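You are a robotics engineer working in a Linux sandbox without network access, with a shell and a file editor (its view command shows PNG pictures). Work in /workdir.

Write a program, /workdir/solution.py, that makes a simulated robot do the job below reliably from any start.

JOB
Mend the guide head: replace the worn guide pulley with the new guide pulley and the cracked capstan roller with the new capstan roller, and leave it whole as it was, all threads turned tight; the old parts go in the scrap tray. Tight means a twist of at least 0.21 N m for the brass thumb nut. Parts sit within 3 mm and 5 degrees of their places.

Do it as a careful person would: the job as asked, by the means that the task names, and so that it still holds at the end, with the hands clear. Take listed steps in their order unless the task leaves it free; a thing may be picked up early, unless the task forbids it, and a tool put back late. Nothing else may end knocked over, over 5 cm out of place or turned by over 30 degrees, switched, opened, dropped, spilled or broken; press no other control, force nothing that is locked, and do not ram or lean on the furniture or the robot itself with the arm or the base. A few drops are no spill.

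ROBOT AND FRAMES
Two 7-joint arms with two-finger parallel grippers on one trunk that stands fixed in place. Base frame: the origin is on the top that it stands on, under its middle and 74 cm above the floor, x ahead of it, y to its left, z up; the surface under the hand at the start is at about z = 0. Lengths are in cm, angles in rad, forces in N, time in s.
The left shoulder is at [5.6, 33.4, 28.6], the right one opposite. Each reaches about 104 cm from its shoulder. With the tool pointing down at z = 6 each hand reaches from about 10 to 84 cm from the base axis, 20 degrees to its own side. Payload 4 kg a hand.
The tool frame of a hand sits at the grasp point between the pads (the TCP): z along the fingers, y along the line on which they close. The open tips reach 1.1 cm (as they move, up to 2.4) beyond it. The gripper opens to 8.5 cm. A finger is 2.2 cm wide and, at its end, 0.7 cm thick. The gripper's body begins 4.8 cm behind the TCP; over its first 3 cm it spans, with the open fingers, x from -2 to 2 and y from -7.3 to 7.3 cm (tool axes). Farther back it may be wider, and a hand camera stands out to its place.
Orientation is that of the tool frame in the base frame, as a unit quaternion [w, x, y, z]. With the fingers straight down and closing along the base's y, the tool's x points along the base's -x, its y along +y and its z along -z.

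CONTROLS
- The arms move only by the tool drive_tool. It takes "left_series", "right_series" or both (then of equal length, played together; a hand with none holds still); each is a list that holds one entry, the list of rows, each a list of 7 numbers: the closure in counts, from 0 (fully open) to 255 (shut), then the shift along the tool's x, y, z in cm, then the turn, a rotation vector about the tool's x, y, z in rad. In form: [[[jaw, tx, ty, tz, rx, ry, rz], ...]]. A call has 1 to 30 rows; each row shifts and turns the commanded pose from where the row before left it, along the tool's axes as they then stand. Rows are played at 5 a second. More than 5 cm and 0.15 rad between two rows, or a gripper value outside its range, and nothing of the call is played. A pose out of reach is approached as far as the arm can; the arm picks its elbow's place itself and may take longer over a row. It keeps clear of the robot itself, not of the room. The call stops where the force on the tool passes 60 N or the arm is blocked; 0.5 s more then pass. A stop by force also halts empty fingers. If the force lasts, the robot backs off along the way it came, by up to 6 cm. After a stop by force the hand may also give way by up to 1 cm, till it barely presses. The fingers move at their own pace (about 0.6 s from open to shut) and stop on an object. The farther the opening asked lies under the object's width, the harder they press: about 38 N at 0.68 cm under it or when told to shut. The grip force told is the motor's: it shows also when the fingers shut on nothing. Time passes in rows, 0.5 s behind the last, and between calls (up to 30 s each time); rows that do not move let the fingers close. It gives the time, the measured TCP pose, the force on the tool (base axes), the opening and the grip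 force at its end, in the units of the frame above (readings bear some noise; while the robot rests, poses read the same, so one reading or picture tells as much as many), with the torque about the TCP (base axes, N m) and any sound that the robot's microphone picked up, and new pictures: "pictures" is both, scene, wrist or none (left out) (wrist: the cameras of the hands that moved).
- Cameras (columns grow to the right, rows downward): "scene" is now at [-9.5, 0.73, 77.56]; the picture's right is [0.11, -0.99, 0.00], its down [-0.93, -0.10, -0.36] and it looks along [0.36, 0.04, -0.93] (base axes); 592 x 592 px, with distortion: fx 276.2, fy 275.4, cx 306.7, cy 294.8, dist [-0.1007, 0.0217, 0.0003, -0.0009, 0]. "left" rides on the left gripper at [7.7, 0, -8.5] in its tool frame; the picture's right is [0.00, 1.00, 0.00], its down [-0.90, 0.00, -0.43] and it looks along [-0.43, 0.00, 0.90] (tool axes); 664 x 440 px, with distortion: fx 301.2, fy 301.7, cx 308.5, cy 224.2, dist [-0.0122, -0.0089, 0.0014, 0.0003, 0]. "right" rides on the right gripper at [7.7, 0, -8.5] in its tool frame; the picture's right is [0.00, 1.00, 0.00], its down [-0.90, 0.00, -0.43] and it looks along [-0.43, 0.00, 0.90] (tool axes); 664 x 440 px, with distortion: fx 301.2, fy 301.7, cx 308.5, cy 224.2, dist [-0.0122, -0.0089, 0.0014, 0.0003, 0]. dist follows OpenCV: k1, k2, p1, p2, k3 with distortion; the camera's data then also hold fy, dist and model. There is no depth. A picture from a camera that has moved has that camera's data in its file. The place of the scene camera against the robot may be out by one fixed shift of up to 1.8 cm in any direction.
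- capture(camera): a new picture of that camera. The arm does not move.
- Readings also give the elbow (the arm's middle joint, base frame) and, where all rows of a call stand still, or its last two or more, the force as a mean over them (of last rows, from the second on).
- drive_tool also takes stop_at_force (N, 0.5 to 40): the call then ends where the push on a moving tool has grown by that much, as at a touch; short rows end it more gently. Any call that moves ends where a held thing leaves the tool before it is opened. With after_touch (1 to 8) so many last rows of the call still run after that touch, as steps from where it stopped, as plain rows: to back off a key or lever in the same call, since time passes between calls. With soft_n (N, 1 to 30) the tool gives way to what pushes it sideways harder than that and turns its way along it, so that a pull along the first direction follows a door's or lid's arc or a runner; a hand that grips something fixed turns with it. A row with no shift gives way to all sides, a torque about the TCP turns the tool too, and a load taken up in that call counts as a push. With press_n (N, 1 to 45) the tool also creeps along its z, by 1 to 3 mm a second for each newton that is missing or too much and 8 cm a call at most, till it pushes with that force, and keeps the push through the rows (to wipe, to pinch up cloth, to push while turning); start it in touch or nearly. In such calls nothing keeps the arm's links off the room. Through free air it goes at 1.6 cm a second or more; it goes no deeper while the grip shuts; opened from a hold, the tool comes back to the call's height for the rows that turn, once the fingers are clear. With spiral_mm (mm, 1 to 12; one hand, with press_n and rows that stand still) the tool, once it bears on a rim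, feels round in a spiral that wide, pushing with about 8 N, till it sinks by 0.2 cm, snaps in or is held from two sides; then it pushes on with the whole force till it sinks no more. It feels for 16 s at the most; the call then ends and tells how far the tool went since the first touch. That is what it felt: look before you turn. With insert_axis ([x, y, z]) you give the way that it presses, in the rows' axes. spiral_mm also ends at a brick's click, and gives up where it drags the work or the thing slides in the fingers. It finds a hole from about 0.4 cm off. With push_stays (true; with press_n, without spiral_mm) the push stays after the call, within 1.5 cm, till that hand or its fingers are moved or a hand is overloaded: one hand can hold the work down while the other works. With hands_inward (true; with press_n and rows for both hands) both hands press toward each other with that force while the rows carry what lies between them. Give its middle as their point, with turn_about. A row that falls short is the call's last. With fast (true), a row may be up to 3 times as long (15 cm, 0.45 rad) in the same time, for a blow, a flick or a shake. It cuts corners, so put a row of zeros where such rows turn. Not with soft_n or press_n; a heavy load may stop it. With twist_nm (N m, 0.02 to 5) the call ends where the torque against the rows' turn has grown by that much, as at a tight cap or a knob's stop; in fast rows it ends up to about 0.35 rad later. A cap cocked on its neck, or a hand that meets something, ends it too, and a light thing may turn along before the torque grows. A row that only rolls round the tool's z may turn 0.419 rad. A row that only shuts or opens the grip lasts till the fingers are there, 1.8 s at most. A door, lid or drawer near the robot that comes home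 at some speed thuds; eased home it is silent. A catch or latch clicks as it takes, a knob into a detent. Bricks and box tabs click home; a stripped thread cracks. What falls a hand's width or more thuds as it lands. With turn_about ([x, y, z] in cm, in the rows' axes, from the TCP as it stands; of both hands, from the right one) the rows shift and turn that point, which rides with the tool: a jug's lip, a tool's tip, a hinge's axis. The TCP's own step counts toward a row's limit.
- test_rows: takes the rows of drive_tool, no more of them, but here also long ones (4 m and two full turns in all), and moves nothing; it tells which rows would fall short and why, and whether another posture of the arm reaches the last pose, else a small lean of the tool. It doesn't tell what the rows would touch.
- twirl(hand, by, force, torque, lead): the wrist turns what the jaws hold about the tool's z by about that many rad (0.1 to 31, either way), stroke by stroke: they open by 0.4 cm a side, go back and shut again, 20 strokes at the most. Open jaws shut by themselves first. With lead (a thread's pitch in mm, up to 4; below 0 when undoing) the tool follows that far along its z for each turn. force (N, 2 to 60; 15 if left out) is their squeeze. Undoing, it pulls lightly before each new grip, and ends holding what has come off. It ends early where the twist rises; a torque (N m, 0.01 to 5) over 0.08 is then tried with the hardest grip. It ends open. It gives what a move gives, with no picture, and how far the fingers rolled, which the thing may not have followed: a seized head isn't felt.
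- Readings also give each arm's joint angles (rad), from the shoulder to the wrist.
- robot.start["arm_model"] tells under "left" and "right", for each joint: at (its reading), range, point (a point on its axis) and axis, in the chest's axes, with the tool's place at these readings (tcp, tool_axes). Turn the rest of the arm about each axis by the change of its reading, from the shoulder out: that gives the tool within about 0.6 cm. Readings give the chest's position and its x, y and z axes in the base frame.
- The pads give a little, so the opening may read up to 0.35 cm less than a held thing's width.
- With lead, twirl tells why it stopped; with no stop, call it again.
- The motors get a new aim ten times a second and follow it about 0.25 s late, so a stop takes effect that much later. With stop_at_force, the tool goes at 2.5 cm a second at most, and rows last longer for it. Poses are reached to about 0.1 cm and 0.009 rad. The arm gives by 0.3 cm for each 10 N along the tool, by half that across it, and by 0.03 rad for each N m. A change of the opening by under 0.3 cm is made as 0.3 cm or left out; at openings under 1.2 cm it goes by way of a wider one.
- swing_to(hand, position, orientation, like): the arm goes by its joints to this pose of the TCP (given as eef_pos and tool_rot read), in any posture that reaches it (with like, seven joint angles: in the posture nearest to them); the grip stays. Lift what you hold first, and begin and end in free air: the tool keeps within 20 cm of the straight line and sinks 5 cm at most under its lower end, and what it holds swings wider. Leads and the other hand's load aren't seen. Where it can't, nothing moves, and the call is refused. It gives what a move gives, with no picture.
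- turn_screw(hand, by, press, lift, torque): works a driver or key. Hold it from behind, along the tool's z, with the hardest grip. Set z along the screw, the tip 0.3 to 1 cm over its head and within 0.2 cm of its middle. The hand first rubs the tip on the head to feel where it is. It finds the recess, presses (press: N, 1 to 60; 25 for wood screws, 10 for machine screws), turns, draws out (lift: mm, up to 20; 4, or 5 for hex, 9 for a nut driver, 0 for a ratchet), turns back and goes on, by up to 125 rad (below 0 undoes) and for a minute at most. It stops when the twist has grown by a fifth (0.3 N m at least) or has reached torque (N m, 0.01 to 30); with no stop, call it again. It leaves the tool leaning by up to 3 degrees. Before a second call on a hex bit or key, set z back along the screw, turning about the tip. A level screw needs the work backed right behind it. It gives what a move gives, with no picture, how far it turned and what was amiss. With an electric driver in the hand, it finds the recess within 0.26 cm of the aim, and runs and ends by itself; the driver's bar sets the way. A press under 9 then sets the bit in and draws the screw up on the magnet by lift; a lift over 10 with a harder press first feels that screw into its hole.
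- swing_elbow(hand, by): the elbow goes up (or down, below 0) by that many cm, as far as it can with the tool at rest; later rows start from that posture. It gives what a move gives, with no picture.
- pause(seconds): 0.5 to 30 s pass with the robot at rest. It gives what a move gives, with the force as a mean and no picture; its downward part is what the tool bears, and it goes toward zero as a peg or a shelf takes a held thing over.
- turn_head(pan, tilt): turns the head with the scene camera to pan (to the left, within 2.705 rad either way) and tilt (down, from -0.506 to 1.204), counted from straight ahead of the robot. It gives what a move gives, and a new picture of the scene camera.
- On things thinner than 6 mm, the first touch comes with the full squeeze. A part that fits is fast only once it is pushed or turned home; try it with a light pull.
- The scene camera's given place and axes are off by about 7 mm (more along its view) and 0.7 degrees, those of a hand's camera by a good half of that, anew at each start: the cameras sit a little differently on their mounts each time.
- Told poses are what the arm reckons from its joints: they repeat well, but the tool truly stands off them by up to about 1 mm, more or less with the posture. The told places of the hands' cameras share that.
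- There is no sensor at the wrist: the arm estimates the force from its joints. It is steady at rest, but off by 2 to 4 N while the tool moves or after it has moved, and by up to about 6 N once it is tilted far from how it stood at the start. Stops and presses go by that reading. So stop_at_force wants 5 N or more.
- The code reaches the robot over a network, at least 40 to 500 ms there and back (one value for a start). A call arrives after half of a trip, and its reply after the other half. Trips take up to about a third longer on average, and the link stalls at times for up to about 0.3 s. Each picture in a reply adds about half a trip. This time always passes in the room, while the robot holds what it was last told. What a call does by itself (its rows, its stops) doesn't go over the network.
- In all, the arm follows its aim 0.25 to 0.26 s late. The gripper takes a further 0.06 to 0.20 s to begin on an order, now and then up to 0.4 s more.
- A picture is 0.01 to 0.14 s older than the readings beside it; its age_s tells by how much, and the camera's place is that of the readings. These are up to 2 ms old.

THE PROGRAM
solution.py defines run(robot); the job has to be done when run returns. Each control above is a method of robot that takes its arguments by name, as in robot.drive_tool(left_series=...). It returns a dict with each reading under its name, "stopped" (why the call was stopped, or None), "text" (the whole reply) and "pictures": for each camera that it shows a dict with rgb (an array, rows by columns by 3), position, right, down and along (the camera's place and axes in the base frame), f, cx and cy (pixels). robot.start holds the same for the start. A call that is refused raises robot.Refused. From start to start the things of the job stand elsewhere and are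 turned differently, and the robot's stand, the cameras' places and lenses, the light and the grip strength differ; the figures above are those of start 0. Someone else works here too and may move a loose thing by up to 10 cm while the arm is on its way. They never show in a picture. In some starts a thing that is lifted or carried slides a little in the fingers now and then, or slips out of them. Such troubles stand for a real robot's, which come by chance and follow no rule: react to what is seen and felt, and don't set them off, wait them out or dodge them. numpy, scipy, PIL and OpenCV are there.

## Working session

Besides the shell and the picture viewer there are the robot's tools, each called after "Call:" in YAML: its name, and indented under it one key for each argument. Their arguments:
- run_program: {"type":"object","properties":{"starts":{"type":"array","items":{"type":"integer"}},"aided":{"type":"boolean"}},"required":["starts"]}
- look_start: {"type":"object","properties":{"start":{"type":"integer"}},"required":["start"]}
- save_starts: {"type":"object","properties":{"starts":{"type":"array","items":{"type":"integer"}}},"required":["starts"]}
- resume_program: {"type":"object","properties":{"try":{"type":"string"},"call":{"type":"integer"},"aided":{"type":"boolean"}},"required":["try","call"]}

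Start 0 reads:
t: 0.0
left_eef_pos: [44.69, 30.97, 25.78]
left_tool_rot: [0.001, 0.0, 1.0, 0.0]
left_force: [0.0, 0.0, 0.0]
left_moment: [0.0, 0.0, 0.0]
left_width: 8.51
left_grip_force: 0.1
left_joint angles: [-0.82, 0.614, -1.396, 1.723, 0.621, 1.346, 2.445]
left_elbow: [21.41, 51.08, 63.29]
right_eef_pos: [36.76, -8.0, 32.54]
right_tool_rot: [0.0, 0.0, 1.0, 0.0]
right_force: [0.1, 0.2, -0.1]
right_moment: [-0.03, 0.02, -0.01]
right_width: 8.51
right_grip_force: 0.0
right_joint angles: [0.457, 0.227, -0.283, 1.552, 0.063, 1.374, 2.396]
right_elbow: [14.58, -29.39, 69.58]
chest position: [-0.01, -0.01, 28.59]
chest axes: [[1.0, 0.0, 0.0], [0.0, 1.0, 0.0], [0.0, 0.0, 1.0]]
head pan, tilt: [0.112, 1.201]
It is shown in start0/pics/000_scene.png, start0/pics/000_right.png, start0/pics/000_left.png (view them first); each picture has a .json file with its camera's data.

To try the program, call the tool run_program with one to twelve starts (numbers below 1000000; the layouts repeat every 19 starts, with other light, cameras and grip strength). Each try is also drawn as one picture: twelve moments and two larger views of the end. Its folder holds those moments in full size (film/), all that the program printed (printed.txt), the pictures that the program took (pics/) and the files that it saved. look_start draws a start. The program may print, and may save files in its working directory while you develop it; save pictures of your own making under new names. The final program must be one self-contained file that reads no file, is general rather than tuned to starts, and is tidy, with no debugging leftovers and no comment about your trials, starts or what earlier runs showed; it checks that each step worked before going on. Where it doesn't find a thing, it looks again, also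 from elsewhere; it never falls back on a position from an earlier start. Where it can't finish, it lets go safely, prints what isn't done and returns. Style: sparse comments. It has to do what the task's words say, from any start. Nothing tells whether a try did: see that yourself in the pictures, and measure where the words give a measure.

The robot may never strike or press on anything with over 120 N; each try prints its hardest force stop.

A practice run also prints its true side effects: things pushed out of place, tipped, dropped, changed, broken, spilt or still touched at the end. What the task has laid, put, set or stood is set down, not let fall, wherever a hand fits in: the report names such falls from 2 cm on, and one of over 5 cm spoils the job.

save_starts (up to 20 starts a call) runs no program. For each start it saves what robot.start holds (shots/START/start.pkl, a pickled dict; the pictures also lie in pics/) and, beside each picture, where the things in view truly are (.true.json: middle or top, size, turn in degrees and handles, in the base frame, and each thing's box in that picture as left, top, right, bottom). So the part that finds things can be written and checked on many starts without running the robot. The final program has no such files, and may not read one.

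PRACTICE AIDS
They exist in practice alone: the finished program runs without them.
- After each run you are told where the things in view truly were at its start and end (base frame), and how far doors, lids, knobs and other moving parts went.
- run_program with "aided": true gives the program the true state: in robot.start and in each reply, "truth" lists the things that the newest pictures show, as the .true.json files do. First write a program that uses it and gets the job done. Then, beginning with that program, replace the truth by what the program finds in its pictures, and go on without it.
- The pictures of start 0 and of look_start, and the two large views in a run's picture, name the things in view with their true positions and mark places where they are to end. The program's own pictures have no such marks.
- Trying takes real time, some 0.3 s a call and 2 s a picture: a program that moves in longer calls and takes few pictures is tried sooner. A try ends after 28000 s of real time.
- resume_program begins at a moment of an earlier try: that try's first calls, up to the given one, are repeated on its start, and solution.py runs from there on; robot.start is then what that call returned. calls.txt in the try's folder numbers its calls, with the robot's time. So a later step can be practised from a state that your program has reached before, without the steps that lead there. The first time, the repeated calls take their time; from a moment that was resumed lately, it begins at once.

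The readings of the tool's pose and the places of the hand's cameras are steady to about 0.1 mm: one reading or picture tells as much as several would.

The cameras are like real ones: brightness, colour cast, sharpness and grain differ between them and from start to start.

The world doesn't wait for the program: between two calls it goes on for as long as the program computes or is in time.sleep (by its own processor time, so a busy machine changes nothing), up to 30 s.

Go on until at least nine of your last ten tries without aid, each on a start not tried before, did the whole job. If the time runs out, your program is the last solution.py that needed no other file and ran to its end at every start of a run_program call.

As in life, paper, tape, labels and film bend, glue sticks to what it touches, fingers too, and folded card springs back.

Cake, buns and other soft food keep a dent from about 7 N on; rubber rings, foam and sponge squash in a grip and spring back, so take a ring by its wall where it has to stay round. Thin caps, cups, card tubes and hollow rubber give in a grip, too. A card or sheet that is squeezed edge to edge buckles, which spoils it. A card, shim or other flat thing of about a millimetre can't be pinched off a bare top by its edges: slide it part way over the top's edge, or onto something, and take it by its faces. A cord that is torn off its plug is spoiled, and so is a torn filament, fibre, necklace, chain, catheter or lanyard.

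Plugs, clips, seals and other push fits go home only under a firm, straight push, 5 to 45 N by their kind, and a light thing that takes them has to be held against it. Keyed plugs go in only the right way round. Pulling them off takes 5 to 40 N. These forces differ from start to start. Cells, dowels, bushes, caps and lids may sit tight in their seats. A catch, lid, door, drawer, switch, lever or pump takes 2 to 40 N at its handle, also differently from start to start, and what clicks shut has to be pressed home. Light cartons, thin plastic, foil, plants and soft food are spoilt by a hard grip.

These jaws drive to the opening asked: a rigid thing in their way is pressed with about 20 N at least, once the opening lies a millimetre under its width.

```bash
cd /workdir; ls -laR . | head -50; for f in start0/pics/*.json; do echo $f; cat $f; echo; done; nproc; free -g; python3 -c "import cv2, scipy, numpy; print(cv2.__version__, scipy.__version__, numpy.__version__)"; pip list 2>/dev/null | head -80
```

```text
.:
total 16
drwxr-xr-x  4 agent agent 4096 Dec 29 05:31 .
drwxr-xr-x 22 root  root  4096 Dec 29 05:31 ..
drwxr-xr-x  2 agent agent 4096 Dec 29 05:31 pics
drwxr-xr-x  3 agent agent 4096 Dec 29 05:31 start0

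./pics:
total 8
drwxr-xr-x 2 agent agent 4096 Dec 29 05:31 .
drwxr-xr-x 4 agent agent 4096 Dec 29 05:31 ..

./start0:
total 12
drwxr-xr-x 3 agent agent 4096 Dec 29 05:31 .
drwxr-xr-x 4 agent agent 4096 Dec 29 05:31 ..
drwxr-xr-x 2 agent agent 4096 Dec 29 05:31 pics

./start0/pics:
total 1124
drwxr-xr-x 2 agent agent   4096 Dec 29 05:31 .
drwxr-xr-x 3 agent agent   4096 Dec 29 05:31 ..
-rw-r--r-- 1 agent agent    270 Jan  1  1970 000_left.json
-rw-r--r-- 1 agent agent 341360 Jan  1  1970 000_left.png
-rw-r--r-- 1 agent agent    271 Jan  1  1970 000_right.json
-rw-r--r-- 1 agent agent 327607 Jan  1  1970 000_right.png
-rw-r--r-- 1 agent agent    271 Jan  1  1970 000_scene.json
-rw-r--r-- 1 agent agent 455393 Jan  1  1970 000_scene.png
start0/pics/000_left.json
{"position": [37.06, 30.94, 34.25], "right": [-0.002, 1.0, 0.0002], "down": [0.9016, 0.0018, 0.4323], "along": [0.4323, 0.0011, -0.9017], "f": 301.2, "cx": 308.5, "cy": 224.2, "fy": 301.7, "dist": [-0.0122, -0.0089, 0.0014, 0.0003, 0], "model": "radial", "age_s": 0.019}
start0/pics/000_right.json
{"position": [28.98, -8.02, 41.01], "right": [-0.0013, 1.0, 0.0008], "down": [0.9024, 0.0008, 0.4309], "along": [0.4309, 0.0013, -0.9024], "f": 301.2, "cx": 308.5, "cy": 224.2, "fy": 301.7, "dist": [-0.0122, -0.0089, 0.0014, 0.0003, 0], "model": "radial", "age_s": 0.048}
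start0/pics/000_scene.json
{"position": [-9.5, 0.73, 77.56], "right": [0.1123, -0.9937, 0.0], "down": [-0.9261, -0.1046, -0.3624], "along": [0.3601, 0.0407, -0.932], "f": 276.2, "cx": 306.7, "cy": 294.8, "fy": 275.4, "dist": [-0.1007, 0.0217, 0.0003, -0.0009, 0], "model": "radial", "age_s": 0.031}
2
               total        used        free      shared  buff/cache   available
Mem:               3           0           3           0           0           3
Swap:              0           0           0
4.12.0 1.16.1 2.3.5
```

View /workdir/start0/pics/000_scene.png

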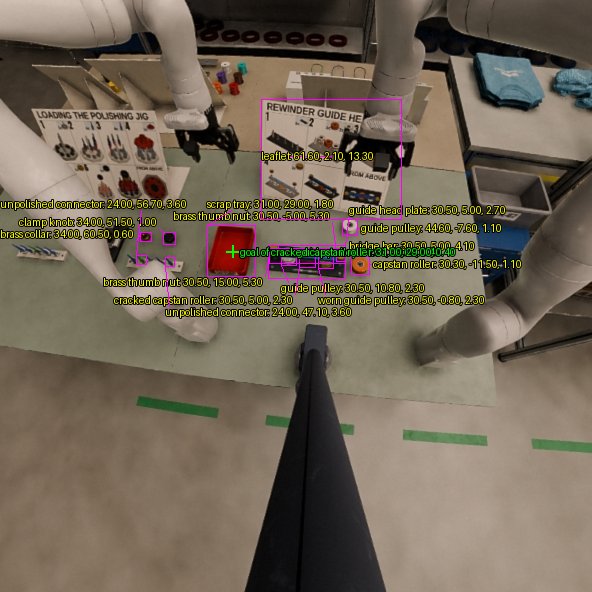

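View /workdir/start0/pics/000_right.png

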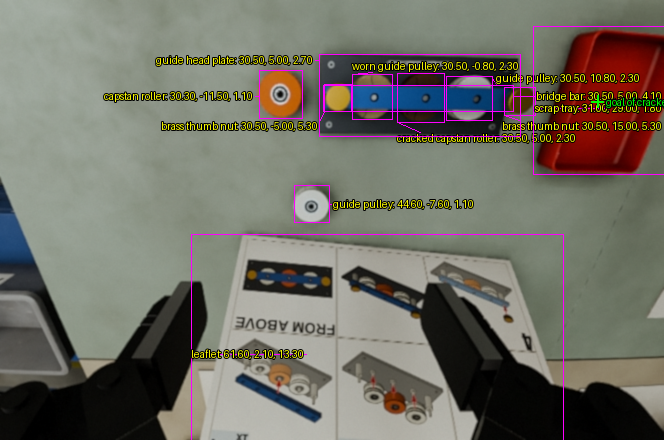

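View /workdir/start0/pics/000_left.png

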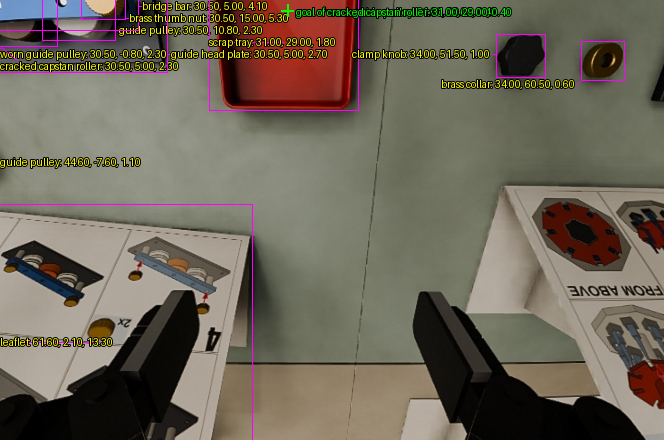

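Call:
save_starts:
  starts: [0,1,2,3,4,5,6,7,8,9,10,11,12,13,14,15,16,17,18,19]

```text
shots/0: start.pkl, pics/000_scene.true.json, pics/000_right.true.json, pics/000_left.true.json
shots/1: start.pkl, pics/000_scene.true.json, pics/000_right.true.json, pics/000_left.true.json
shots/2: start.pkl, pics/000_scene.true.json, pics/000_right.true.json, pics/000_left.true.json
shots/3: start.pkl, pics/000_scene.true.json, pics/000_right.true.json, pics/000_left.true.json
shots/4: start.pkl, pics/000_scene.true.json, pics/000_right.true.json, pics/000_left.true.json
shots/5: start.pkl, pics/000_scene.true.json, pics/000_right.true.json, pics/000_left.true.json
shots/6: start.pkl, pics/000_scene.true.json, pics/000_right.true.json, pics/000_left.true.json
shots/7: start.pkl, pics/000_scene.true.json, pics/000_right.true.json, pics/000_left.true.json
shots/8: start.pkl, pics/000_scene.true.json, pics/000_right.true.json, pics/000_left.true.json
shots/9: start.pkl, pics/000_scene.true.json, pics/000_right.true.json, pics/000_left.true.json
shots/10: start.pkl, pics/000_scene.true.json, pics/000_right.true.json, pics/000_left.true.json
shots/11: start.pkl, pics/000_scene.true.json, pics/000_right.true.json, pics/000_left.true.json
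shots/12: start.pkl, pics/000_scene.true.json, pics/000_right.true.json, pics/000_left.true.json
shots/13: start.pkl, pics/000_scene.true.json, pics/000_right.true.json, pics/000_left.true.json
shots/14: start.pkl, pics/000_scene.true.json, pics/000_right.true.json, pics/000_left.true.json
shots/15: start.pkl, pics/000_scene.true.json, pics/000_right.true.json, pics/000_left.true.json
shots/16: start.pkl, pics/000_scene.true.json, pics/000_right.true.json, pics/000_left.true.json
shots/17: start.pkl, pics/000_scene.true.json, pics/000_right.true.json, pics/000_left.true.json
shots/18: start.pkl, pics/000_scene.true.json, pics/000_right.true.json, pics/000_left.true.json
shots/19: start.pkl, pics/000_scene.true.json, pics/000_right.true.json, pics/000_left.true.json
```

```bash
cd /workdir; ls shots/0 shots/0/pics; cat shots/0/pics/000_scene.true.json; echo; python3 -c "
import pickle
d=pickle.load(open('shots/0/start.pkl','rb'))
for k,v in d.items():
    if k=='pictures':
        for c,p in v.items(): print(c,{a:(b if a!='rgb' else b.shape) for a,b in p.items()})
    else: print(k,v)
"
```

```text
shots/0:
pics
start.pkl

shots/0/pics:
000_left.json
000_left.png
000_left.true.json
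000_right.json
000_right.png
000_right.true.json
000_scene.json
000_scene.png
000_scene.true.json
{"time_s": 0.0, "things": [{"name": "guide pulley", "centre": [30.5, 10.8, 2.3], "size": [4.8, 4.7, 2.2], "yaw": -90.0, "tilt": 0, "foot_top_z": [1.2, 3.4], "box": [281, 248, 296, 265]}, {"name": "capstan roller", "centre": [30.3, -11.5, 1.1], "size": [5.2, 5.1, 2.2], "yaw": -94.0, "tilt": 0, "foot_top_z": [0.0, 2.2], "box": [351, 256, 369, 274]}, {"name": "guide pulley", "centre": [44.6, -7.6, 1.1], "size": [4.8, 4.7, 2.2], "yaw": 57.0, "tilt": 0, "foot_top_z": [0.0, 2.2], "box": [342, 219, 357, 235]}, {"name": "bridge bar", "centre": [30.5, 5.0, 4.1], "size": [22.8, 2.4, 1.0], "yaw": -90.0, "tilt": 0, "foot_top_z": [3.6, 4.6], "box": [269, 248, 345, 263]}, {"name": "brass thumb nut", "centre": [30.5, 15.0, 5.3], "size": [2.8, 2.8, 1.5], "yaw": -90.0, "tilt": 0, "foot_top_z": [4.6, 6.1], "box": [269, 245, 278, 254]}, {"name": "brass thumb nut", "centre": [30.5, -5.0, 5.3], "size": [2.8, 2.8, 1.5], "yaw": -90.0, "tilt": 0, "foot_top_z": [4.6, 6.1], "box": [336, 252, 345, 261]}, {"name": "worn guide pulley", "centre": [30.5, -0.8, 2.3], "size": [4.8, 4.7, 2.2], "yaw": -90.0, "tilt": 0, "foot_top_z": [1.2, 3.4], "box": [318, 252, 333, 268]}, {"name": "cracked capstan roller", "centre": [30.5, 5.0, 2.3], "size": [5.2, 5.1, 2.2], "yaw": -90.0, "tilt": 0, "foot_top_z": [1.2, 3.4], "box": [299, 249, 315, 267]}, {"name": "scrap tray", "top": [31.0, 29.0, 0.4], "size": [11.4, 15.4], "yaw": -90.0}, {"name": "scrap tray", "centre": [31.0, 29.0, 1.8], "size": [12.0, 16.0, 3.5], "yaw": -90.0, "tilt": 0, "foot_top_z": [0.0, 3.5], "box": [207, 225, 255, 276]}, {"name": "clamp knob", "centre": [34.0, 51.5, 1.0], "size": [3.7, 3.7, 2.0], "yaw": 0.0, "tilt": 0, "foot_top_z": [0.0, 2.0], "box":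 [163, 232, 175, 244]}, {"name": "unpolished connector", "centre": [24.0, 47.1, 3.6], "size": [0.9, 0.7, 5.2], "yaw": -90.0, "tilt": 0, "foot_top_z": [1.0, 6.2], "box": [165, 257, 174, 266]}, {"name": "guide head plate", "centre": [30.5, 5.0, 2.7], "size": [23.6, 9.0, 5.3], "yaw": -90.0, "tilt": 0, "foot_top_z": [0.0, 5.3], "box": [268, 245, 345, 278]}, {"name": "leaflet", "centre": [61.6, 2.1, 13.3], "size": [42.0, 19.3, 26.5], "yaw": -96.0, "tilt": 0, "foot_top_z": [0.0, 26.5], "box": [261, 99, 401, 219]}, {"name": "unpolished connector", "centre": [24.0, 56.7, 3.6], "size": [0.9, 0.7, 5.2], "yaw": -90.0, "tilt": 0, "foot_top_z": [1.0, 6.2], "box": [136, 255, 146, 264]}, {"name": "brass collar", "centre": [34.0, 60.5, 0.6], "size": [3.2, 3.0, 1.2], "yaw": 0.0, "tilt": 0, "foot_top_z": [0.0, 1.2], "box": [140, 232, 151, 241]}]}
stopped None
text t: 0.0
left_eef_pos: [44.69, 30.97, 25.78]
left_tool_rot: [0.001, 0.0, 1.0, 0.0]
left_force: [0.0, 0.0, 0.0]
left_moment: [0.0, 0.0, 0.0]
left_width: 8.51
left_grip_force: 0.1
left_joint angles: [-0.82, 0.614, -1.396, 1.723, 0.621, 1.346, 2.445]
left_elbow: [21.41, 51.08, 63.29]
right_eef_pos: [36.76, -8.0, 32.54]
right_tool_rot: [0.0, 0.0, 1.0, 0.0]
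right_force: [0.1, 0.2, -0.1]
right_moment: [-0.03, 0.02, -0.01]
right_width: 8.51
right_grip_force: 0.0
right_joint angles: [0.457, 0.227, -0.283, 1.552, 0.063, 1.374, 2.396]
right_elbow: [14.58, -29.39, 69.58]
chest position: [-0.01, -0.01, 28.59]
chest axes: [[1.0, 0.0, 0.0], [0.0, 1.0, 0.0], [0.0, 0.0, 1.0]]
head pan, tilt: [0.112, 1.201]
t 0.0
left_eef_pos [44.69, 30.97, 25.78]
left_tool_rot [0.001, 0.0, 1.0, 0.0]
left_force [0.0, 0.0, 0.0]
left_moment [0.0, 0.0, 0.0]
left_width 8.51
left_grip_force 0.1
left_joint angles [-0.82, 0.614, -1.396, 1.723, 0.621, 1.346, 2.445]
left_elbow [21.41, 51.08, 63.29]
right_eef_pos [36.76, -8.0, 32.54]
right_tool_rot [0.0, 0.0, 1.0, 0.0]
right_force [0.1, 0.2, -0.1]
right_moment [-0.03, 0.02, -0.01]
right_width 8.51
right_grip_force 0.0
right_joint angles [0.457, 0.227, -0.283, 1.552, 0.063, 1.374, 2.396]
right_elbow [14.58, -29.39, 69.58]
chest position [-0.01, -0.01, 28.59]
chest axes [[1.0, 0.0, 0.0], [0.0, 1.0, 0.0], [0.0, 0.0, 1.0]]
head pan, tilt [0.112, 1.201]
scene {'position': array([-9.5 ,  0.73, 77.56]), 'right': array([ 0.1123, -0.9937,  0.    ]), 'down': array([-0.9261, -0.1046, -0.3624]), 'along': array([ 0.3601,  0.0407, -0.932 ]), 'f': 276.2, 'cx': 306.7, 'cy': 294.8, 'fy': 275.4, 'dist': array([-0.1007,  0.0217,  0.0003, -0.0009,  0.    ]), 'model': 'radial', 'age_s': 0.031, 'rgb': (592, 592, 3)}
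right {'position': array([28.98, -8.02, 41.01]), 'right': array([-1.3e-03,  1.0e+00,  8.0e-04]), 'down': array([9.024e-01, 8.000e-04, 4.309e-01]), 'along': array([ 0.4309,  0.0013, -0.9024]), 'f': 301.2, 'cx': 308.5, 'cy': 224.2, 'fy': 301.7, 'dist': array([-0.0122, -0.0089,  0.0014,  0.0003,  0.    ]), 'model': 'radial', 'age_s': 0.048, 'rgb': (440, 664, 3)}
left {'position': array([37.06, 30.94, 34.25]), 'right': array([-2.e-03,  1.e+00,  2.e-04]), 'down': array([0.9016, 0.0018, 0.4323]), 'along': array([ 0.4323,  0.0011, -0.9017]), 'f': 301.2, 'cx': 308.5, 'cy': 224.2, 'fy': 301.7, 'dist': array([-0.0122, -0.0089,  0.0014,  0.0003,  0.    ]), 'model': 'radial', 'age_s': 0.019, 'rgb': (440, 664, 3)}
arm_model {'left': {'at': [-0.821, 0.61366, -1.39644, 1.72177, 0.62151, 1.34582, 2.44573], 'range': [[-3.05433, 3.05433], [-2.19911, 2.19911], [-3.05433, 3.05433], [0.03491, 2.53073], [-3.05433, 3.05433], [-2.04204, 2.04204], [-3.05433, 3.05433]], 'point': [[6.0, 33.0, -12.83], [5.61, 33.37, 0.0], [13.4, 42.67, 17.2], [21.38, 51.08, 34.76], [36.73, 37.62, 30.5], [44.65, 30.99, 28.16], [44.66, 30.97, 11.41]], 'axis': [[0.0, 0.0, -1.0], [-0.7318, 0.6815, 0.0], [0.3925, 0.4214, 0.8175], [0.4218, 0.7074, -0.5672], [0.749, -0.6244, -0.2217], [0.6404, 0.768, 0.0007], [0.0015, -0.0003, -1.0]], 'slides': [False, False, False, False, False, False, False], 'tcp': [44.69, 30.97, -2.79], 'tool_axes': [[-1.0, -0.0008, -0.0015], [-0.0008, 1.0, -0.0003], [0.0015, -0.0003, -1.0]]}, 'right': {'at': [0.45745, 0.22637, -0.28239, 1.5509, 0.06353, 1.3734, 2.39616], 'range': [[-3.05433, 3.05433], [-2.19911, 2.19911], [-3.05433, 3.05433], [0.03491, 2.53073], [-3.05433, 3.05433], [-2.04204, 2.04204], [-3.05433, 3.05433]], 'point': [[6.0, -33.0, -12.83], [6.24, -33.48, 0.0], [10.75, -31.97, 20.51],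 [14.56, -29.41, 41.05], [29.15, -15.07, 37.0], [36.77, -8.01, 34.92], [36.76, -8.0, 18.18]], 'axis': [[0.0, 0.0, 1.0], [-0.4417, 0.8972, 0.0], [-0.2013, -0.0991, -0.9745], [-0.6678, 0.7417, 0.0625], [-0.7205, -0.6652, 0.1961], [-0.6783, 0.7348, 0.0002], [0.0001, -0.0001, 1.0]], 'slides': [False, False, False, False, False, False, False], 'tcp': [36.76, -8.0, 3.97], 'tool_axes': [[-1.0, -0.0001, 0.0001], [-0.0001, 1.0, 0.0001], [-0.0001, 0.0001, -1.0]]}}
```

```bash
cd /workdir; python3 -c "
import pickle,json,numpy as np,cv2
for s in range(20):
    d=pickle.load(open(f'shots/{s}/start.pkl','rb'))
    print('==',s,d['left_eef_pos'],d['right_eef_pos'],d['left_tool_rot'],d['right_tool_rot'],d['head pan, tilt'],d['chest position'],d['pictures']['scene']['position'],d['pictures']['scene']['rgb'].shape,d['pictures']['scene']['f'],d['pictures']['right']['rgb'].shape,d['pictures']['right']['f'])
    t=json.load(open(f'shots/{s}/pics/000_scene.true.json'))
    for th in sorted(t['things'],key=lambda a:a['name']):
        if 'centre' in th and 'connector' not in th['name']: print('   ',th['name'],th['centre'],th['size'],th['yaw'])
" | head -120
python3 -c "
import pickle,numpy as np,cv2
ims=[]
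for s in range(20):
    d=pickle.load(open(f'/workdir/shots/{s}/start.pkl','rb'))
    im=d['pictures']['scene']['rgb'][:,:,::-1]
    h,w=im.shape[:2]
    im=cv2.resize(im,(592,592))[60:380,60:540].copy()
    cv2.putText(im,str(s),(5,20),0,0.7,(0,255,255),2)
    ims.append(im)
cv2.imwrite('/workdir/pics/all_scene.png',np.vstack([np.hstack(ims[i*4:i*4+4]) for i in range(5)]))
"
```

```text
== 0 [44.69, 30.97, 25.78] [36.76, -8.0, 32.54] [0.001, 0.0, 1.0, 0.0] [0.0, 0.0, 1.0, 0.0] [0.112, 1.201] [-0.01, -0.01, 28.59] [-9.5   0.73 77.56] (592, 592, 3) 276.2 (440, 664, 3) 301.2
    brass collar [34.0, 60.5, 0.6] [3.2, 3.0, 1.2] 0.0
    brass thumb nut [30.5, 15.0, 5.3] [2.8, 2.8, 1.5] -90.0
    brass thumb nut [30.5, -5.0, 5.3] [2.8, 2.8, 1.5] -90.0
    bridge bar [30.5, 5.0, 4.1] [22.8, 2.4, 1.0] -90.0
    capstan roller [30.3, -11.5, 1.1] [5.2, 5.1, 2.2] -94.0
    clamp knob [34.0, 51.5, 1.0] [3.7, 3.7, 2.0] 0.0
    cracked capstan roller [30.5, 5.0, 2.3] [5.2, 5.1, 2.2] -90.0
    guide head plate [30.5, 5.0, 2.7] [23.6, 9.0, 5.3] -90.0
    guide pulley [30.5, 10.8, 2.3] [4.8, 4.7, 2.2] -90.0
    guide pulley [44.6, -7.6, 1.1] [4.8, 4.7, 2.2] 57.0
    leaflet [61.6, 2.1, 13.3] [42.0, 19.3, 26.5] -96.0
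    scrap tray [31.0, 29.0, 1.8] [12.0, 16.0, 3.5] -90.0
    worn guide pulley [30.5, -0.8, 2.3] [4.8, 4.7, 2.2] -90.0
== 1 [50.69, 53.31, 30.13] [37.53, 0.38, 26.65] [0.0, 0.002, 1.0, 0.002] [0.0, -0.001, 1.0, 0.001] [0.115, 1.143] [0.0, -0.01, 28.58] [-8.95  0.82 77.95] (592, 592, 3) 317.6 (440, 664, 3) 301.2
    brass collar [34.0, 65.5, 0.6] [3.2, 3.0, 1.2] 0.0
    brass thumb nut [30.5, 20.0, 5.3] [2.8, 2.8, 1.5] -90.0
    brass thumb nut [30.5, 0.0, 5.3] [2.8, 2.8, 1.5] -90.0
    bridge bar [30.5, 10.0, 4.1] [22.8, 2.4, 1.0] -90.0
    capstan roller [28.2, -24.4, 1.1] [5.2, 5.1, 2.2] -176.0
    clamp knob [34.0, 56.5, 1.0] [3.7, 3.7, 2.0] 0.0
    cracked capstan roller [30.5, 10.0, 2.3] [5.2, 5.1, 2.2] -90.0
    guide head plate [30.5, 10.0, 2.7] [23.6, 9.0, 5.3] -90.0
    guide pulley [30.5, 15.8, 2.3] [4.8, 4.7, 2.2] -90.0
    guide pulley [16.7, -15.9, 1.1] [4.8, 4.7, 2.2] 55.0
    leaflet [60.5, 2.3, 13.3] [42.0, 19.3, 26.5] -78.0
    leaflet [56.9, 80.0, 13.3] [42.0, 19.3, 26.5] -90.0
    worn guide pulley [30.5, 4.2, 2.3] [4.8, 4.7, 2.2] -90.0
== 2 [43.17, 33.14, 24.3] [37.57, 1.45, 25.71] [0.0, -0.002, 1.0, 0.0] [0.0, 0.001, 1.0, 0.0] [0.424, 0.969] [0.01, -0.01, 28.58] [-8.13  3.56 79.32] (592, 592, 3) 263.1 (440, 664, 3) 301.2
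    brass collar [34.0, 65.5, 0.6] [3.2, 3.0, 1.2] 0.0
    brass thumb nut [30.5, 20.0, 5.3] [2.8, 2.8, 1.5] -90.0
    brass thumb nut [30.5, 0.0, 5.3] [2.8, 2.8, 1.5] -90.0
    bridge bar [30.5, 10.0, 4.1] [22.8, 2.4, 1.0] -90.0
    capstan roller [29.3, -12.0, 1.1] [5.2, 5.1, 2.2] -62.0
    clamp knob [34.0, 56.5, 1.0] [3.7, 3.7, 2.0] 0.0
    cracked capstan roller [30.5, 10.0, 2.3] [5.2, 5.1, 2.2] -90.0
    guide head plate [30.5, 10.0, 2.7] [23.6, 9.0, 5.3] -90.0
    guide pulley [30.5, 15.8, 2.3] [4.8, 4.7, 2.2] -90.0
    guide pulley [40.3, -11.8, 1.1] [4.8, 4.7, 2.2] 30.0
    leaflet [54.2, 17.0, 13.3] [42.0, 19.3, 26.5] -98.0
    scrap tray [31.0, 34.0, 1.8] [12.0, 16.0, 3.5] -90.0
    worn guide pulley [30.5, 4.2, 2.3] [4.8, 4.7, 2.2] -90.0
== 3 [41.73, 51.26, 32.61] [37.41, 3.92, 27.23] [0.0, 0.0, 1.0, 0.0] [0.0, 0.0, 1.0, 0.0] [0.346, 1.11] [0.0, -0.02, 28.58] [-9.02  2.51 78.19] (592, 592, 3) 342.3 (440, 664, 3) 301.2
    brass thumb nut [30.5, 25.0, 5.3] [2.8, 2.8, 1.5] -90.0
    brass thumb nut [30.5, 5.0, 5.3] [2.8, 2.8, 1.5] -90.0
    bridge bar [30.5, 15.0, 4.1] [22.8, 2.4, 1.0] -90.0
    capstan roller [18.2, -4.0, 1.1] [5.2, 5.1, 2.2] -36.0
    clamp knob [34.0, 61.5, 1.0] [3.7, 3.7, 2.0] 0.0
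    cracked capstan roller [30.5, 15.0, 2.3] [5.2, 5.1, 2.2] -90.0
    guide head plate [30.5, 15.0, 2.7] [23.6, 9.0, 5.3] -90.0
    guide pulley [30.5, 20.8, 2.3] [4.8, 4.7, 2.2] -90.0
    guide pulley [18.1, -12.5, 1.1] [4.8, 4.7, 2.2] -146.0
    leaflet [55.7, 12.3, 13.3] [42.0, 19.3, 26.5] -78.0
    scrap tray [31.0, 39.0, 1.8] [12.0, 16.0, 3.5] -90.0
    worn guide pulley [30.5, 9.2, 2.3] [4.8, 4.7, 2.2] -90.0
== 4 [41.45, 47.02, 26.35] [37.45, 3.3, 27.0] [0.0, 0.0, 1.0, 0.0] [0.0, 0.0, 1.0, 0.0] [0.557, 1.1] [-0.01, 0.03, 28.59] [-9.63  3.97 78.27] (592, 592, 3) 343.4 (440, 664, 3) 301.2
    brass collar [29.0, 70.5, 0.6] [3.2, 3.0, 1.2] 0.0
    brass thumb nut [25.5, 25.0, 5.3] [2.8, 2.8, 1.5] -90.0
    brass thumb nut [25.5, 5.0, 5.3] [2.8, 2.8, 1.5] -90.0
    bridge bar [25.5, 15.0, 4.1] [22.8, 2.4, 1.0] -90.0
    capstan roller [27.7, -3.4, 1.1] [5.2, 5.1, 2.2] 33.0
    clamp knob [29.0, 61.5, 1.0] [3.7, 3.7, 2.0] 0.0
    cracked capstan roller [25.5, 15.0, 2.3] [5.2, 5.1, 2.2] -90.0
    guide head plate [25.5, 15.0, 2.7] [23.6, 9.0, 5.3] -90.0
    guide pulley [25.5, 20.8, 2.3] [4.8, 4.7, 2.2] -90.0
    guide pulley [13.4, 6.1, 1.1] [4.8, 4.7, 2.2] 121.0
    leaflet [55.0, 24.3, 13.3] [42.0, 19.3, 26.5] -82.0
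    scrap tray [26.0, 39.0, 1.8] [12.0, 16.0, 3.5] -90.0
    worn guide pulley [25.5, 9.2, 2.3] [4.8, 4.7, 2.2] -90.0
== 5 [43.46, 14.89, 23.65] [48.28, -25.0, 31.96] [0.0, 0.0, 1.0, 0.0] [0.0, 0.001, 1.0, -0.001] [0.056, 0.963] [0.02, 0.0, 28.58] [-7.33  0.48 79.37] (592, 592, 3) 298.6 (440, 664, 3) 301.2
    brass thumb nut [30.5, 5.0, 5.3] [2.8, 2.8, 1.5] -90.0
    brass thumb nut [30.5, -15.0, 5.3] [2.8, 2.8, 1.5] -90.0
    bridge bar [30.5, -5.0, 4.1] [22.8, 2.4, 1.0] -90.0
    capstan roller [41.6, -6.9, 1.1] [5.2, 5.1, 2.2] 117.0
    clamp knob [34.0, 41.5, 1.0] [3.7, 3.7, 2.0] 0.0
    cracked capstan roller [30.5, -5.0, 2.3] [5.2, 5.1, 2.2] -90.0
    guide head plate [30.5, -5.0, 2.7] [23.6, 9.0, 5.3] -90.0
    guide pulley [30.5, 0.8, 2.3] [4.8, 4.7, 2.2] -90.0
    guide pulley [25.8, -21.5, 1.1] [4.8, 4.7, 2.2] -26.0
    leaflet [61.3, 1.0, 13.3] [42.0, 19.3, 26.5] -96.0
    scrap tray [31.0, 19.0, 1.8] [12.0, 16.0, 3.5] -90.0
    worn guide pulley [30.5, -10.8, 2.3] [4.8, 4.7, 2.2] -90.0
== 6 [44.05, 13.19, 33.69] [46.74, -27.77, 26.64] [0.0, 0.0, 1.0, 0.0] [0.001, 0.001, 1.0, 0.0] [-0.012, 1.201] [-0.0, -0.02, 28.58] [-9.470e+00 -7.000e-02  7.755e+01] (592, 592, 3) 339.2 (440, 664, 3) 301.2
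    brass thumb nut [25.5, 0.0, 5.3] [2.8, 2.8, 1.5] -90.0
    brass thumb nut [25.5, -20.0, 5.3] [2.8, 2.8, 1.5] -90.0
    bridge bar [25.5, -10.0, 4.1] [22.8, 2.4, 1.0] -90.0
    capstan roller [22.6, -31.2, 1.1] [5.2, 5.1, 2.2] -156.0
    clamp knob [29.0, 36.5, 1.0] [3.7, 3.7, 2.0] 0.0
    cracked capstan roller [25.5, -10.0, 2.3] [5.2, 5.1, 2.2] -90.0
    guide head plate [25.5, -10.0, 2.7] [23.6, 9.0, 5.3] -90.0
    guide pulley [25.5, -4.2, 2.3] [4.8, 4.7, 2.2] -90.0
    guide pulley [15.2, -1.3, 1.1] [4.8, 4.7, 2.2] -133.0
    leaflet [47.1, -21.0, 13.3] [42.0, 19.3, 26.5] -98.0
    patching chart [84.1, -23.0, 13.3] [42.0, 19.3, 26.5] 90.0
    scrap tray [26.0, 14.0, 1.8] [12.0, 16.0, 3.5] -90.0
    worn guide pulley [25.5, -15.8, 2.3] [4.8, 4.7, 2.2] -90.0
== 7 [43.44, 14.88, 27.5] [48.82, -23.95, 28.6] [0.0, 0.001, 1.0, 0.001] [0.0, 0.001, 1.0, 0.0] [-0.136, 0.997] [0.01, -0.0, 28.58] [-7.66 -1.13 79.09] (592, 592, 3) 341.9 (440, 664, 3) 301.2
    brass thumb nut [30.5, 5.0, 5.3] [2.8, 2.8, 1.5] -90.0
    brass thumb nut [30.5, -15.0, 5.3] [2.8, 2.8, 1.5] -90.0
    bridge bar [30.5, -5.0, 4.1] [22.8, 2.4, 1.0] -90.0
    capstan roller [23.6, -32.1, 1.1] [5.2, 5.1, 2.2] 150.0
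    clamp knob [34.0, 41.5, 1.0] [3.7, 3.7, 2.0] 0.0
    cracked capstan roller [30.5, -5.0, 2.3] [5.2, 5.1, 2.2] -90.0
    guide head plate [30.5, -5.0, 2.7] [23.6, 9.0, 5.3] -90.0
    guide pulley [30.5, 0.8, 2.3] [4.8, 4.7, 2.2] -90.0
    guide pulley [30.9, -21.9, 1.1] [4.8, 4.7, 2.2] 121.0
    leaflet [58.3, -13.0, 13.3] [42.0, 19.3, 26.5] -97.0
    scrap tray [31.0, 19.0, 1.8] [12.0, 16.0, 3.5] -90.0
    worn guide pulley [30.5, -10.8, 2.3] [4.8, 4.7, 2.2] -90.0
== 8 [45.53, 29.82, 33.29] [37.31, -4.47, 28.98] [0.001, 0.0, 1.0, -0.002] [0.0, 0.0, 1.0, 0.0] [-0.005, 1.201] [-0.01, 0.01, 28.58] [-9.460e+00 -4.000e-02  7.756e+01] (592, 592, 3) 305.6 (440, 664, 3) 301.2
    brass thumb nut [30.5, 15.0, 5.3] [2.8, 2.8, 1.5] -90.0
    brass thumb nut [30.5, -5.0, 5.3] [2.8, 2.8, 1.5] -90.0
    bridge bar [30.5, 5.0, 4.1] [22.8, 2.4, 1.0] -90.0
    capstan roller [17.3, -5.4, 1.1] [5.2, 5.1, 2.2] -15.0
    clamp knob [34.0, 51.5, 1.0] [3.7, 3.7, 2.0] 0.0
    cracked capstan roller [30.5, 5.0, 2.3] [5.2, 5.1, 2.2] -90.0
    guide head plate [30.5, 5.0, 2.7] [23.6, 9.0, 5.3] -90.0
    guide pulley [30.5, 10.8, 2.3] [4.8, 4.7, 2.2] -90.0
    guide pulley [28.2, -21.8, 1.1] [4.8, 4.7, 2.2] 12.0
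    leaflet [56.6, -2.5, 13.3] [42.0, 19.3, 26.5] -83.0Exception ignored on flushing sys.stdout:
BrokenPipeError: [Errno 32] Broken pipe
```

View /workdir/pics/all_scene.png

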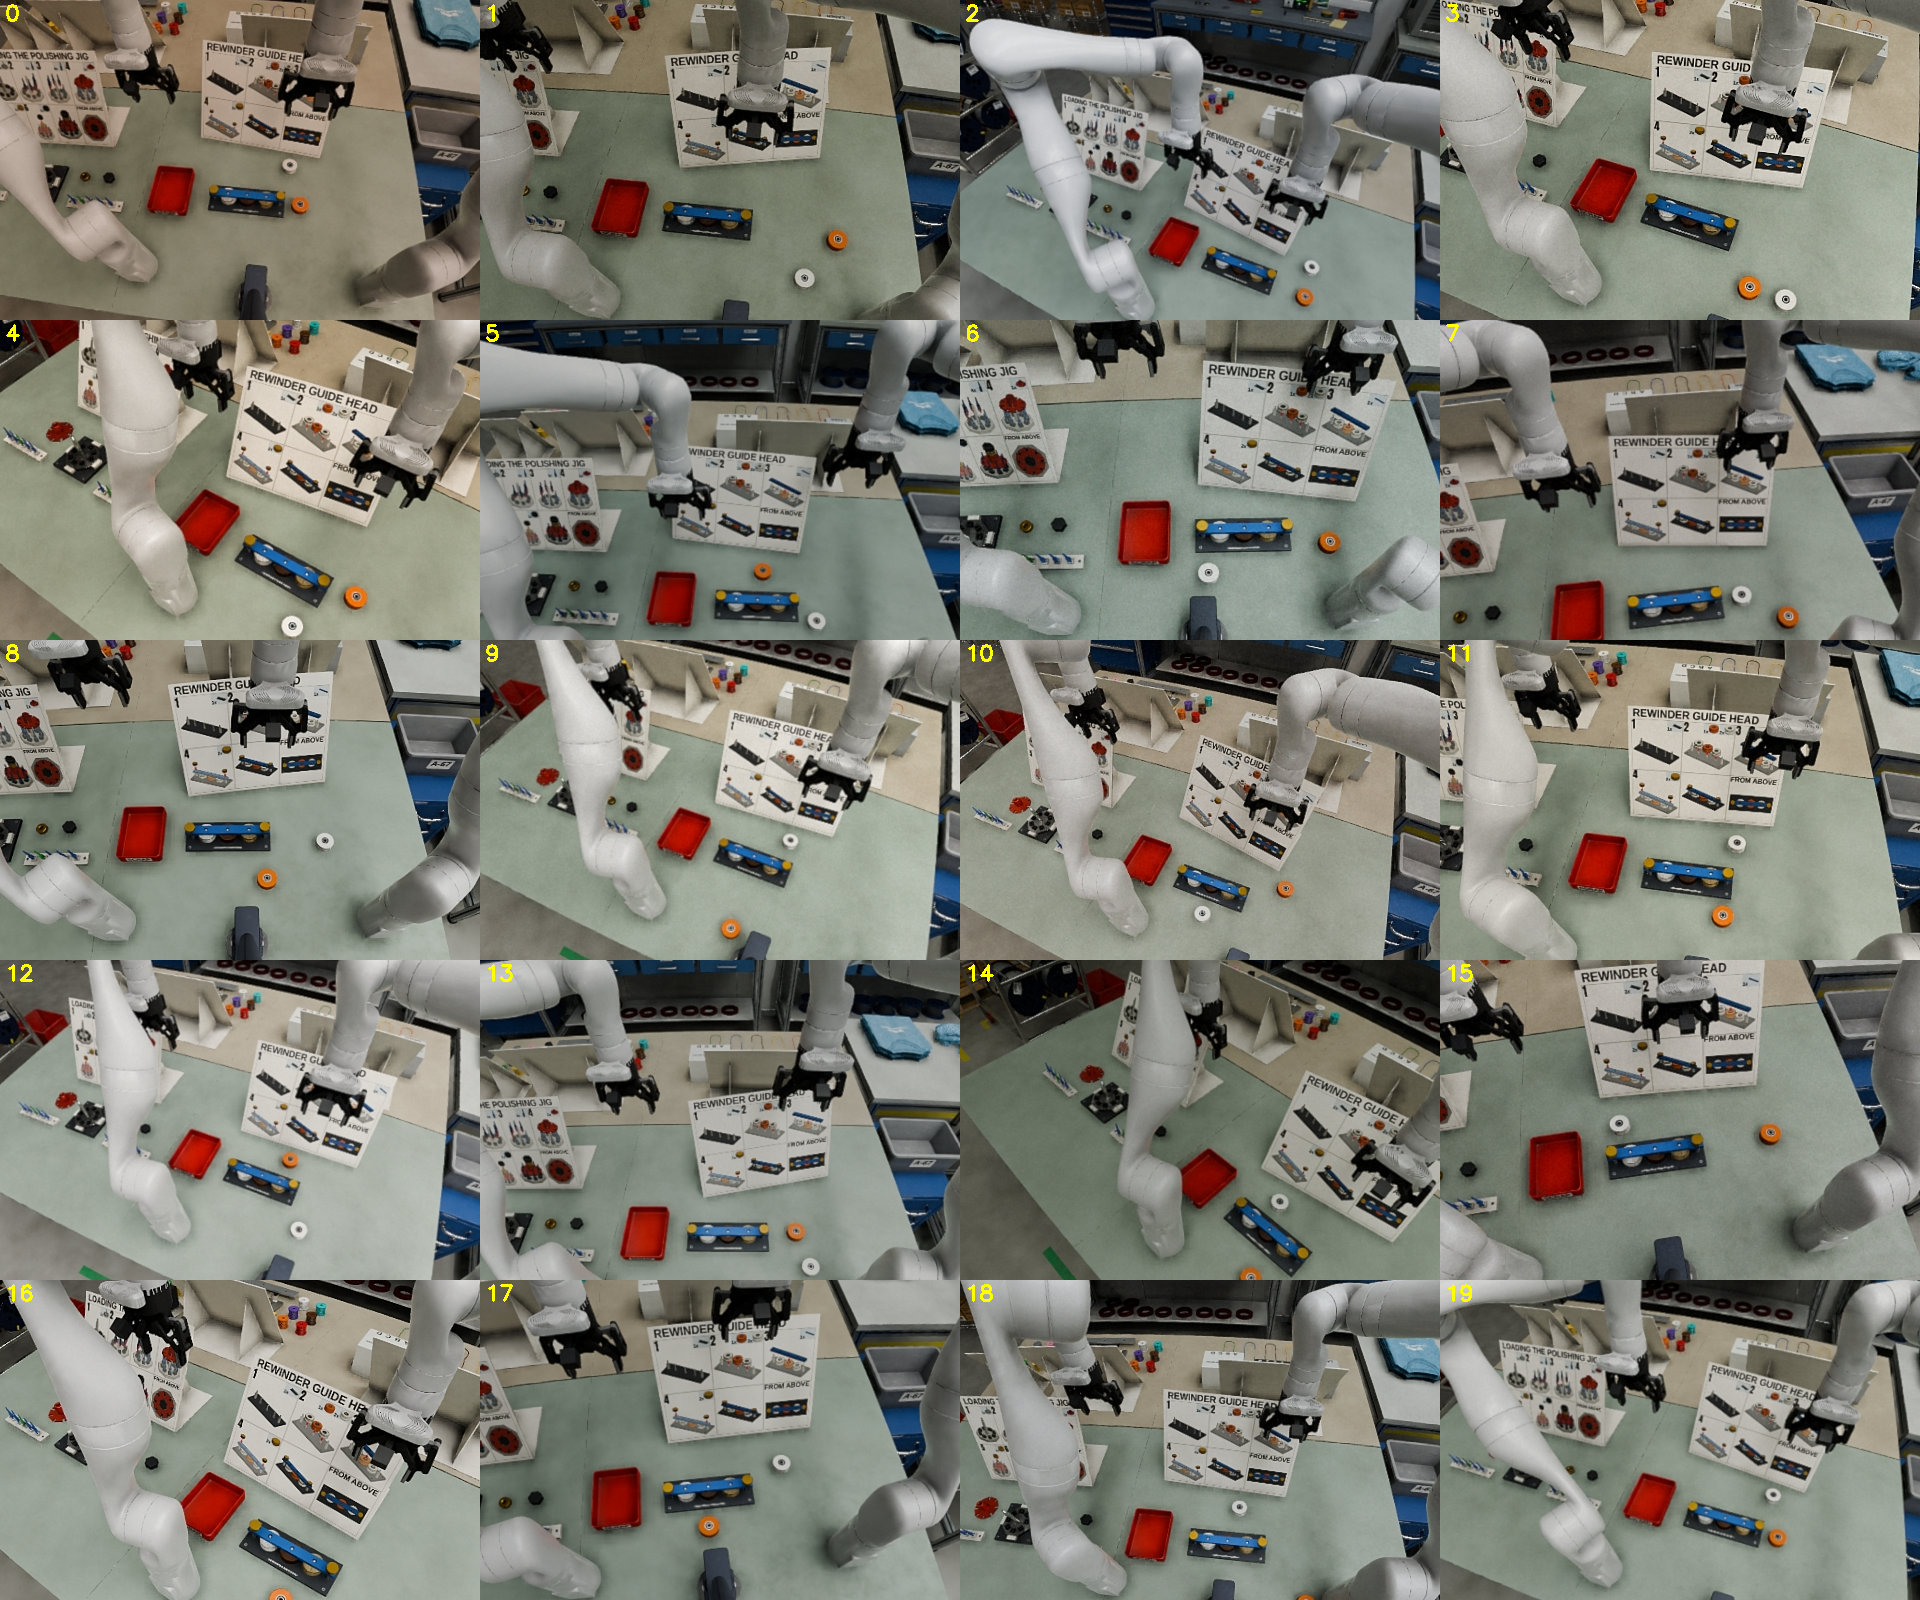

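```bash
cd /workdir; cat > lay.py <<'E'
import pickle,json,numpy as np
for s in range(20):
    d=pickle.load(open(f'shots/{s}/start.pkl','rb'))
    T={}
    for c in ('scene','left','right'):
        for th in json.load(open(f'shots/{s}/pics/000_{c}.true.json'))['things']:
            if 'centre' not in th: continue
            n=th['name']
            if n=='guide pulley' and th['centre'][2]>2: n='keep'
            if n=='leaflet' and th['centre'][1]>45: n='leaf2'
            T[n]=th
    f=lambda n:(T[n]['centre'][:2] if n in T else None)
    print(s,'plate',f('guide head plate'),T['guide head plate']['yaw'],'worn',f('worn guide pulley'),'tray',f('scrap tray'),'cap',f('capstan roller'),'pul',f('guide pulley'),'leaf',f('leaflet'),T['leaflet']['yaw'],'L',np.round(d['left_eef_pos']),'R',np.round(d['right_eef_pos']))
E
python3 lay.py; python3 -c "
import pickle,numpy as np,cv2
ims=[]
for s in (0,1,2,3,8,15):
    d=pickle.load(open(f'/workdir/shots/{s}/start.pkl','rb'))
    ims.append(d['pictures']['right']['rgb'][:,:,::-1])
cv2.imwrite('/workdir/pics/all_r.png',np.vstack([np.hstack(ims[i*2:i*2+2]) for i in range(3)]))
"
```

```text
0 plate [30.5, 5.0] -90.0 worn [30.5, -0.8] tray [31.0, 29.0] cap [30.3, -11.5] pul [44.6, -7.6] leaf [61.6, 2.1] -96.0 L [45. 31. 26.] R [37. -8. 33.]
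1 plate [30.5, 10.0] -90.0 worn [30.5, 4.2] tray None cap [28.2, -24.4] pul [16.7, -15.9] leaf [60.5, 2.3] -78.0 L [51. 53. 30.] R [38.  0. 27.]
2 plate [30.5, 10.0] -90.0 worn [30.5, 4.2] tray [31.0, 34.0] cap [29.3, -12.0] pul [40.3, -11.8] leaf [54.2, 17.0] -98.0 L [43. 33. 24.] R [38.  1. 26.]
3 plate [30.5, 15.0] -90.0 worn [30.5, 9.2] tray [31.0, 39.0] cap [18.2, -4.0] pul [18.1, -12.5] leaf [55.7, 12.3] -78.0 L [42. 51. 33.] R [37.  4. 27.]
4 plate [25.5, 15.0] -90.0 worn [25.5, 9.2] tray [26.0, 39.0] cap [27.7, -3.4] pul [13.4, 6.1] leaf [55.0, 24.3] -82.0 L [41. 47. 26.] R [37.  3. 27.]
5 plate [30.5, -5.0] -90.0 worn [30.5, -10.8] tray [31.0, 19.0] cap [41.6, -6.9] pul [25.8, -21.5] leaf [61.3, 1.0] -96.0 L [43. 15. 24.] R [ 48. -25.  32.]
6 plate [25.5, -10.0] -90.0 worn [25.5, -15.8] tray [26.0, 14.0] cap [22.6, -31.2] pul [15.2, -1.3] leaf [47.1, -21.0] -98.0 L [44. 13. 34.] R [ 47. -28.  27.]
7 plate [30.5, -5.0] -90.0 worn [30.5, -10.8] tray [31.0, 19.0] cap [23.6, -32.1] pul [30.9, -21.9] leaf [58.3, -13.0] -97.0 L [43. 15. 28.] R [ 49. -24.  29.]
8 plate [30.5, 5.0] -90.0 worn [30.5, -0.8] tray [31.0, 29.0] cap [17.3, -5.4] pul [28.2, -21.8] leaf [56.6, -2.5] -83.0 L [46. 30. 33.] R [37. -4. 29.]
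9 plate [30.5, 10.0] -90.0 worn [30.5, 4.2] tray None cap [7.8, 8.1] pul [41.9, 1.5] leaf [58.4, 10.3] -86.0 L [47. 59. 28.] R [38. -2. 29.]
10 plate [25.5, 15.0] -90.0 worn [25.5, 9.2] tray [26.0, 39.0] cap [33.6, -7.5] pul [15.6, 14.1] leaf [53.4, 14.8] -101.0 L [46. 60. 30.] R [37.  4. 26.]
11 plate [30.5, 5.0] -90.0 worn [30.5, -0.8] tray [31.0, 29.0] cap [20.6, -5.0] pul [42.5, -7.1] leaf [59.4, 4.1] -87.0 L [56. 42. 25.] R [ 45. -11.  28.]
12 plate [30.5, 15.0] -90.0 worn [30.5, 9.2] tray [31.0, 39.0] cap [41.2, 9.0] pul [18.9, -1.2] leaf [56.9, 8.7] -89.0 L [49. 57. 27.] R [38.  3. 29.]
13 plate [25.5, 0.0] -90.0 worn [25.5, -5.8] tray [26.0, 24.0] cap [26.7, -19.8] pul [16.0, -22.7] leaf [52.6, -10.8] -78.0 L [49. 24. 28.] R [ 43. -17.  34.]
14 plate [25.5, 15.0] -90.0 worn [25.5, 9.2] tray [26.0, 39.0] cap [13.2, 10.5] pul [35.0, 18.5] leaf [54.0, 10.9] -81.0 L [46. 59. 24.] R [38.  2. 25.]
15 plate [30.5, 0.0] -90.0 worn [30.5, -5.8] tray [31.0, 24.0] cap [31.8, -28.9] pul [40.1, 8.0] leaf [58.4, -8.9] -93.0 L [46. 28. 25.] R [45. -9. 24.]
16 plate [25.5, 15.0] -90.0 worn [25.5, 9.2] tray [26.0, 39.0] cap [14.4, 11.3] pul [19.7, -4.3] leaf [48.9, 23.4] -93.0 L [35. 54. 35.] R [37.  6. 29.]
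17 plate [25.5, 0.0] -90.0 worn [25.5, -5.8] tray [26.0, 24.0] cap [15.7, 0.8] pul [31.7, -20.7] leaf [52.7, -10.7] -88.0 L [41. 20. 30.] R [ 45. -11.  33.]
18 plate [20.5, 0.0] -90.0 worn [20.5, -5.8] tray [21.0, 24.0] cap [4.9, -23.4] pul [33.4, -3.0] leaf [50.6, 2.1] -94.0 L [47. 38. 27.] R [ 44. -13.  24.]
19 plate [30.5, 5.0] -90.0 worn [30.5, -0.8] tray [31.0, 29.0] cap [30.3, -11.5] pul [44.6, -7.6] leaf [61.6, 2.1] -96.0 L [43. 34. 28.] R [ 45. -10.  27.]
```

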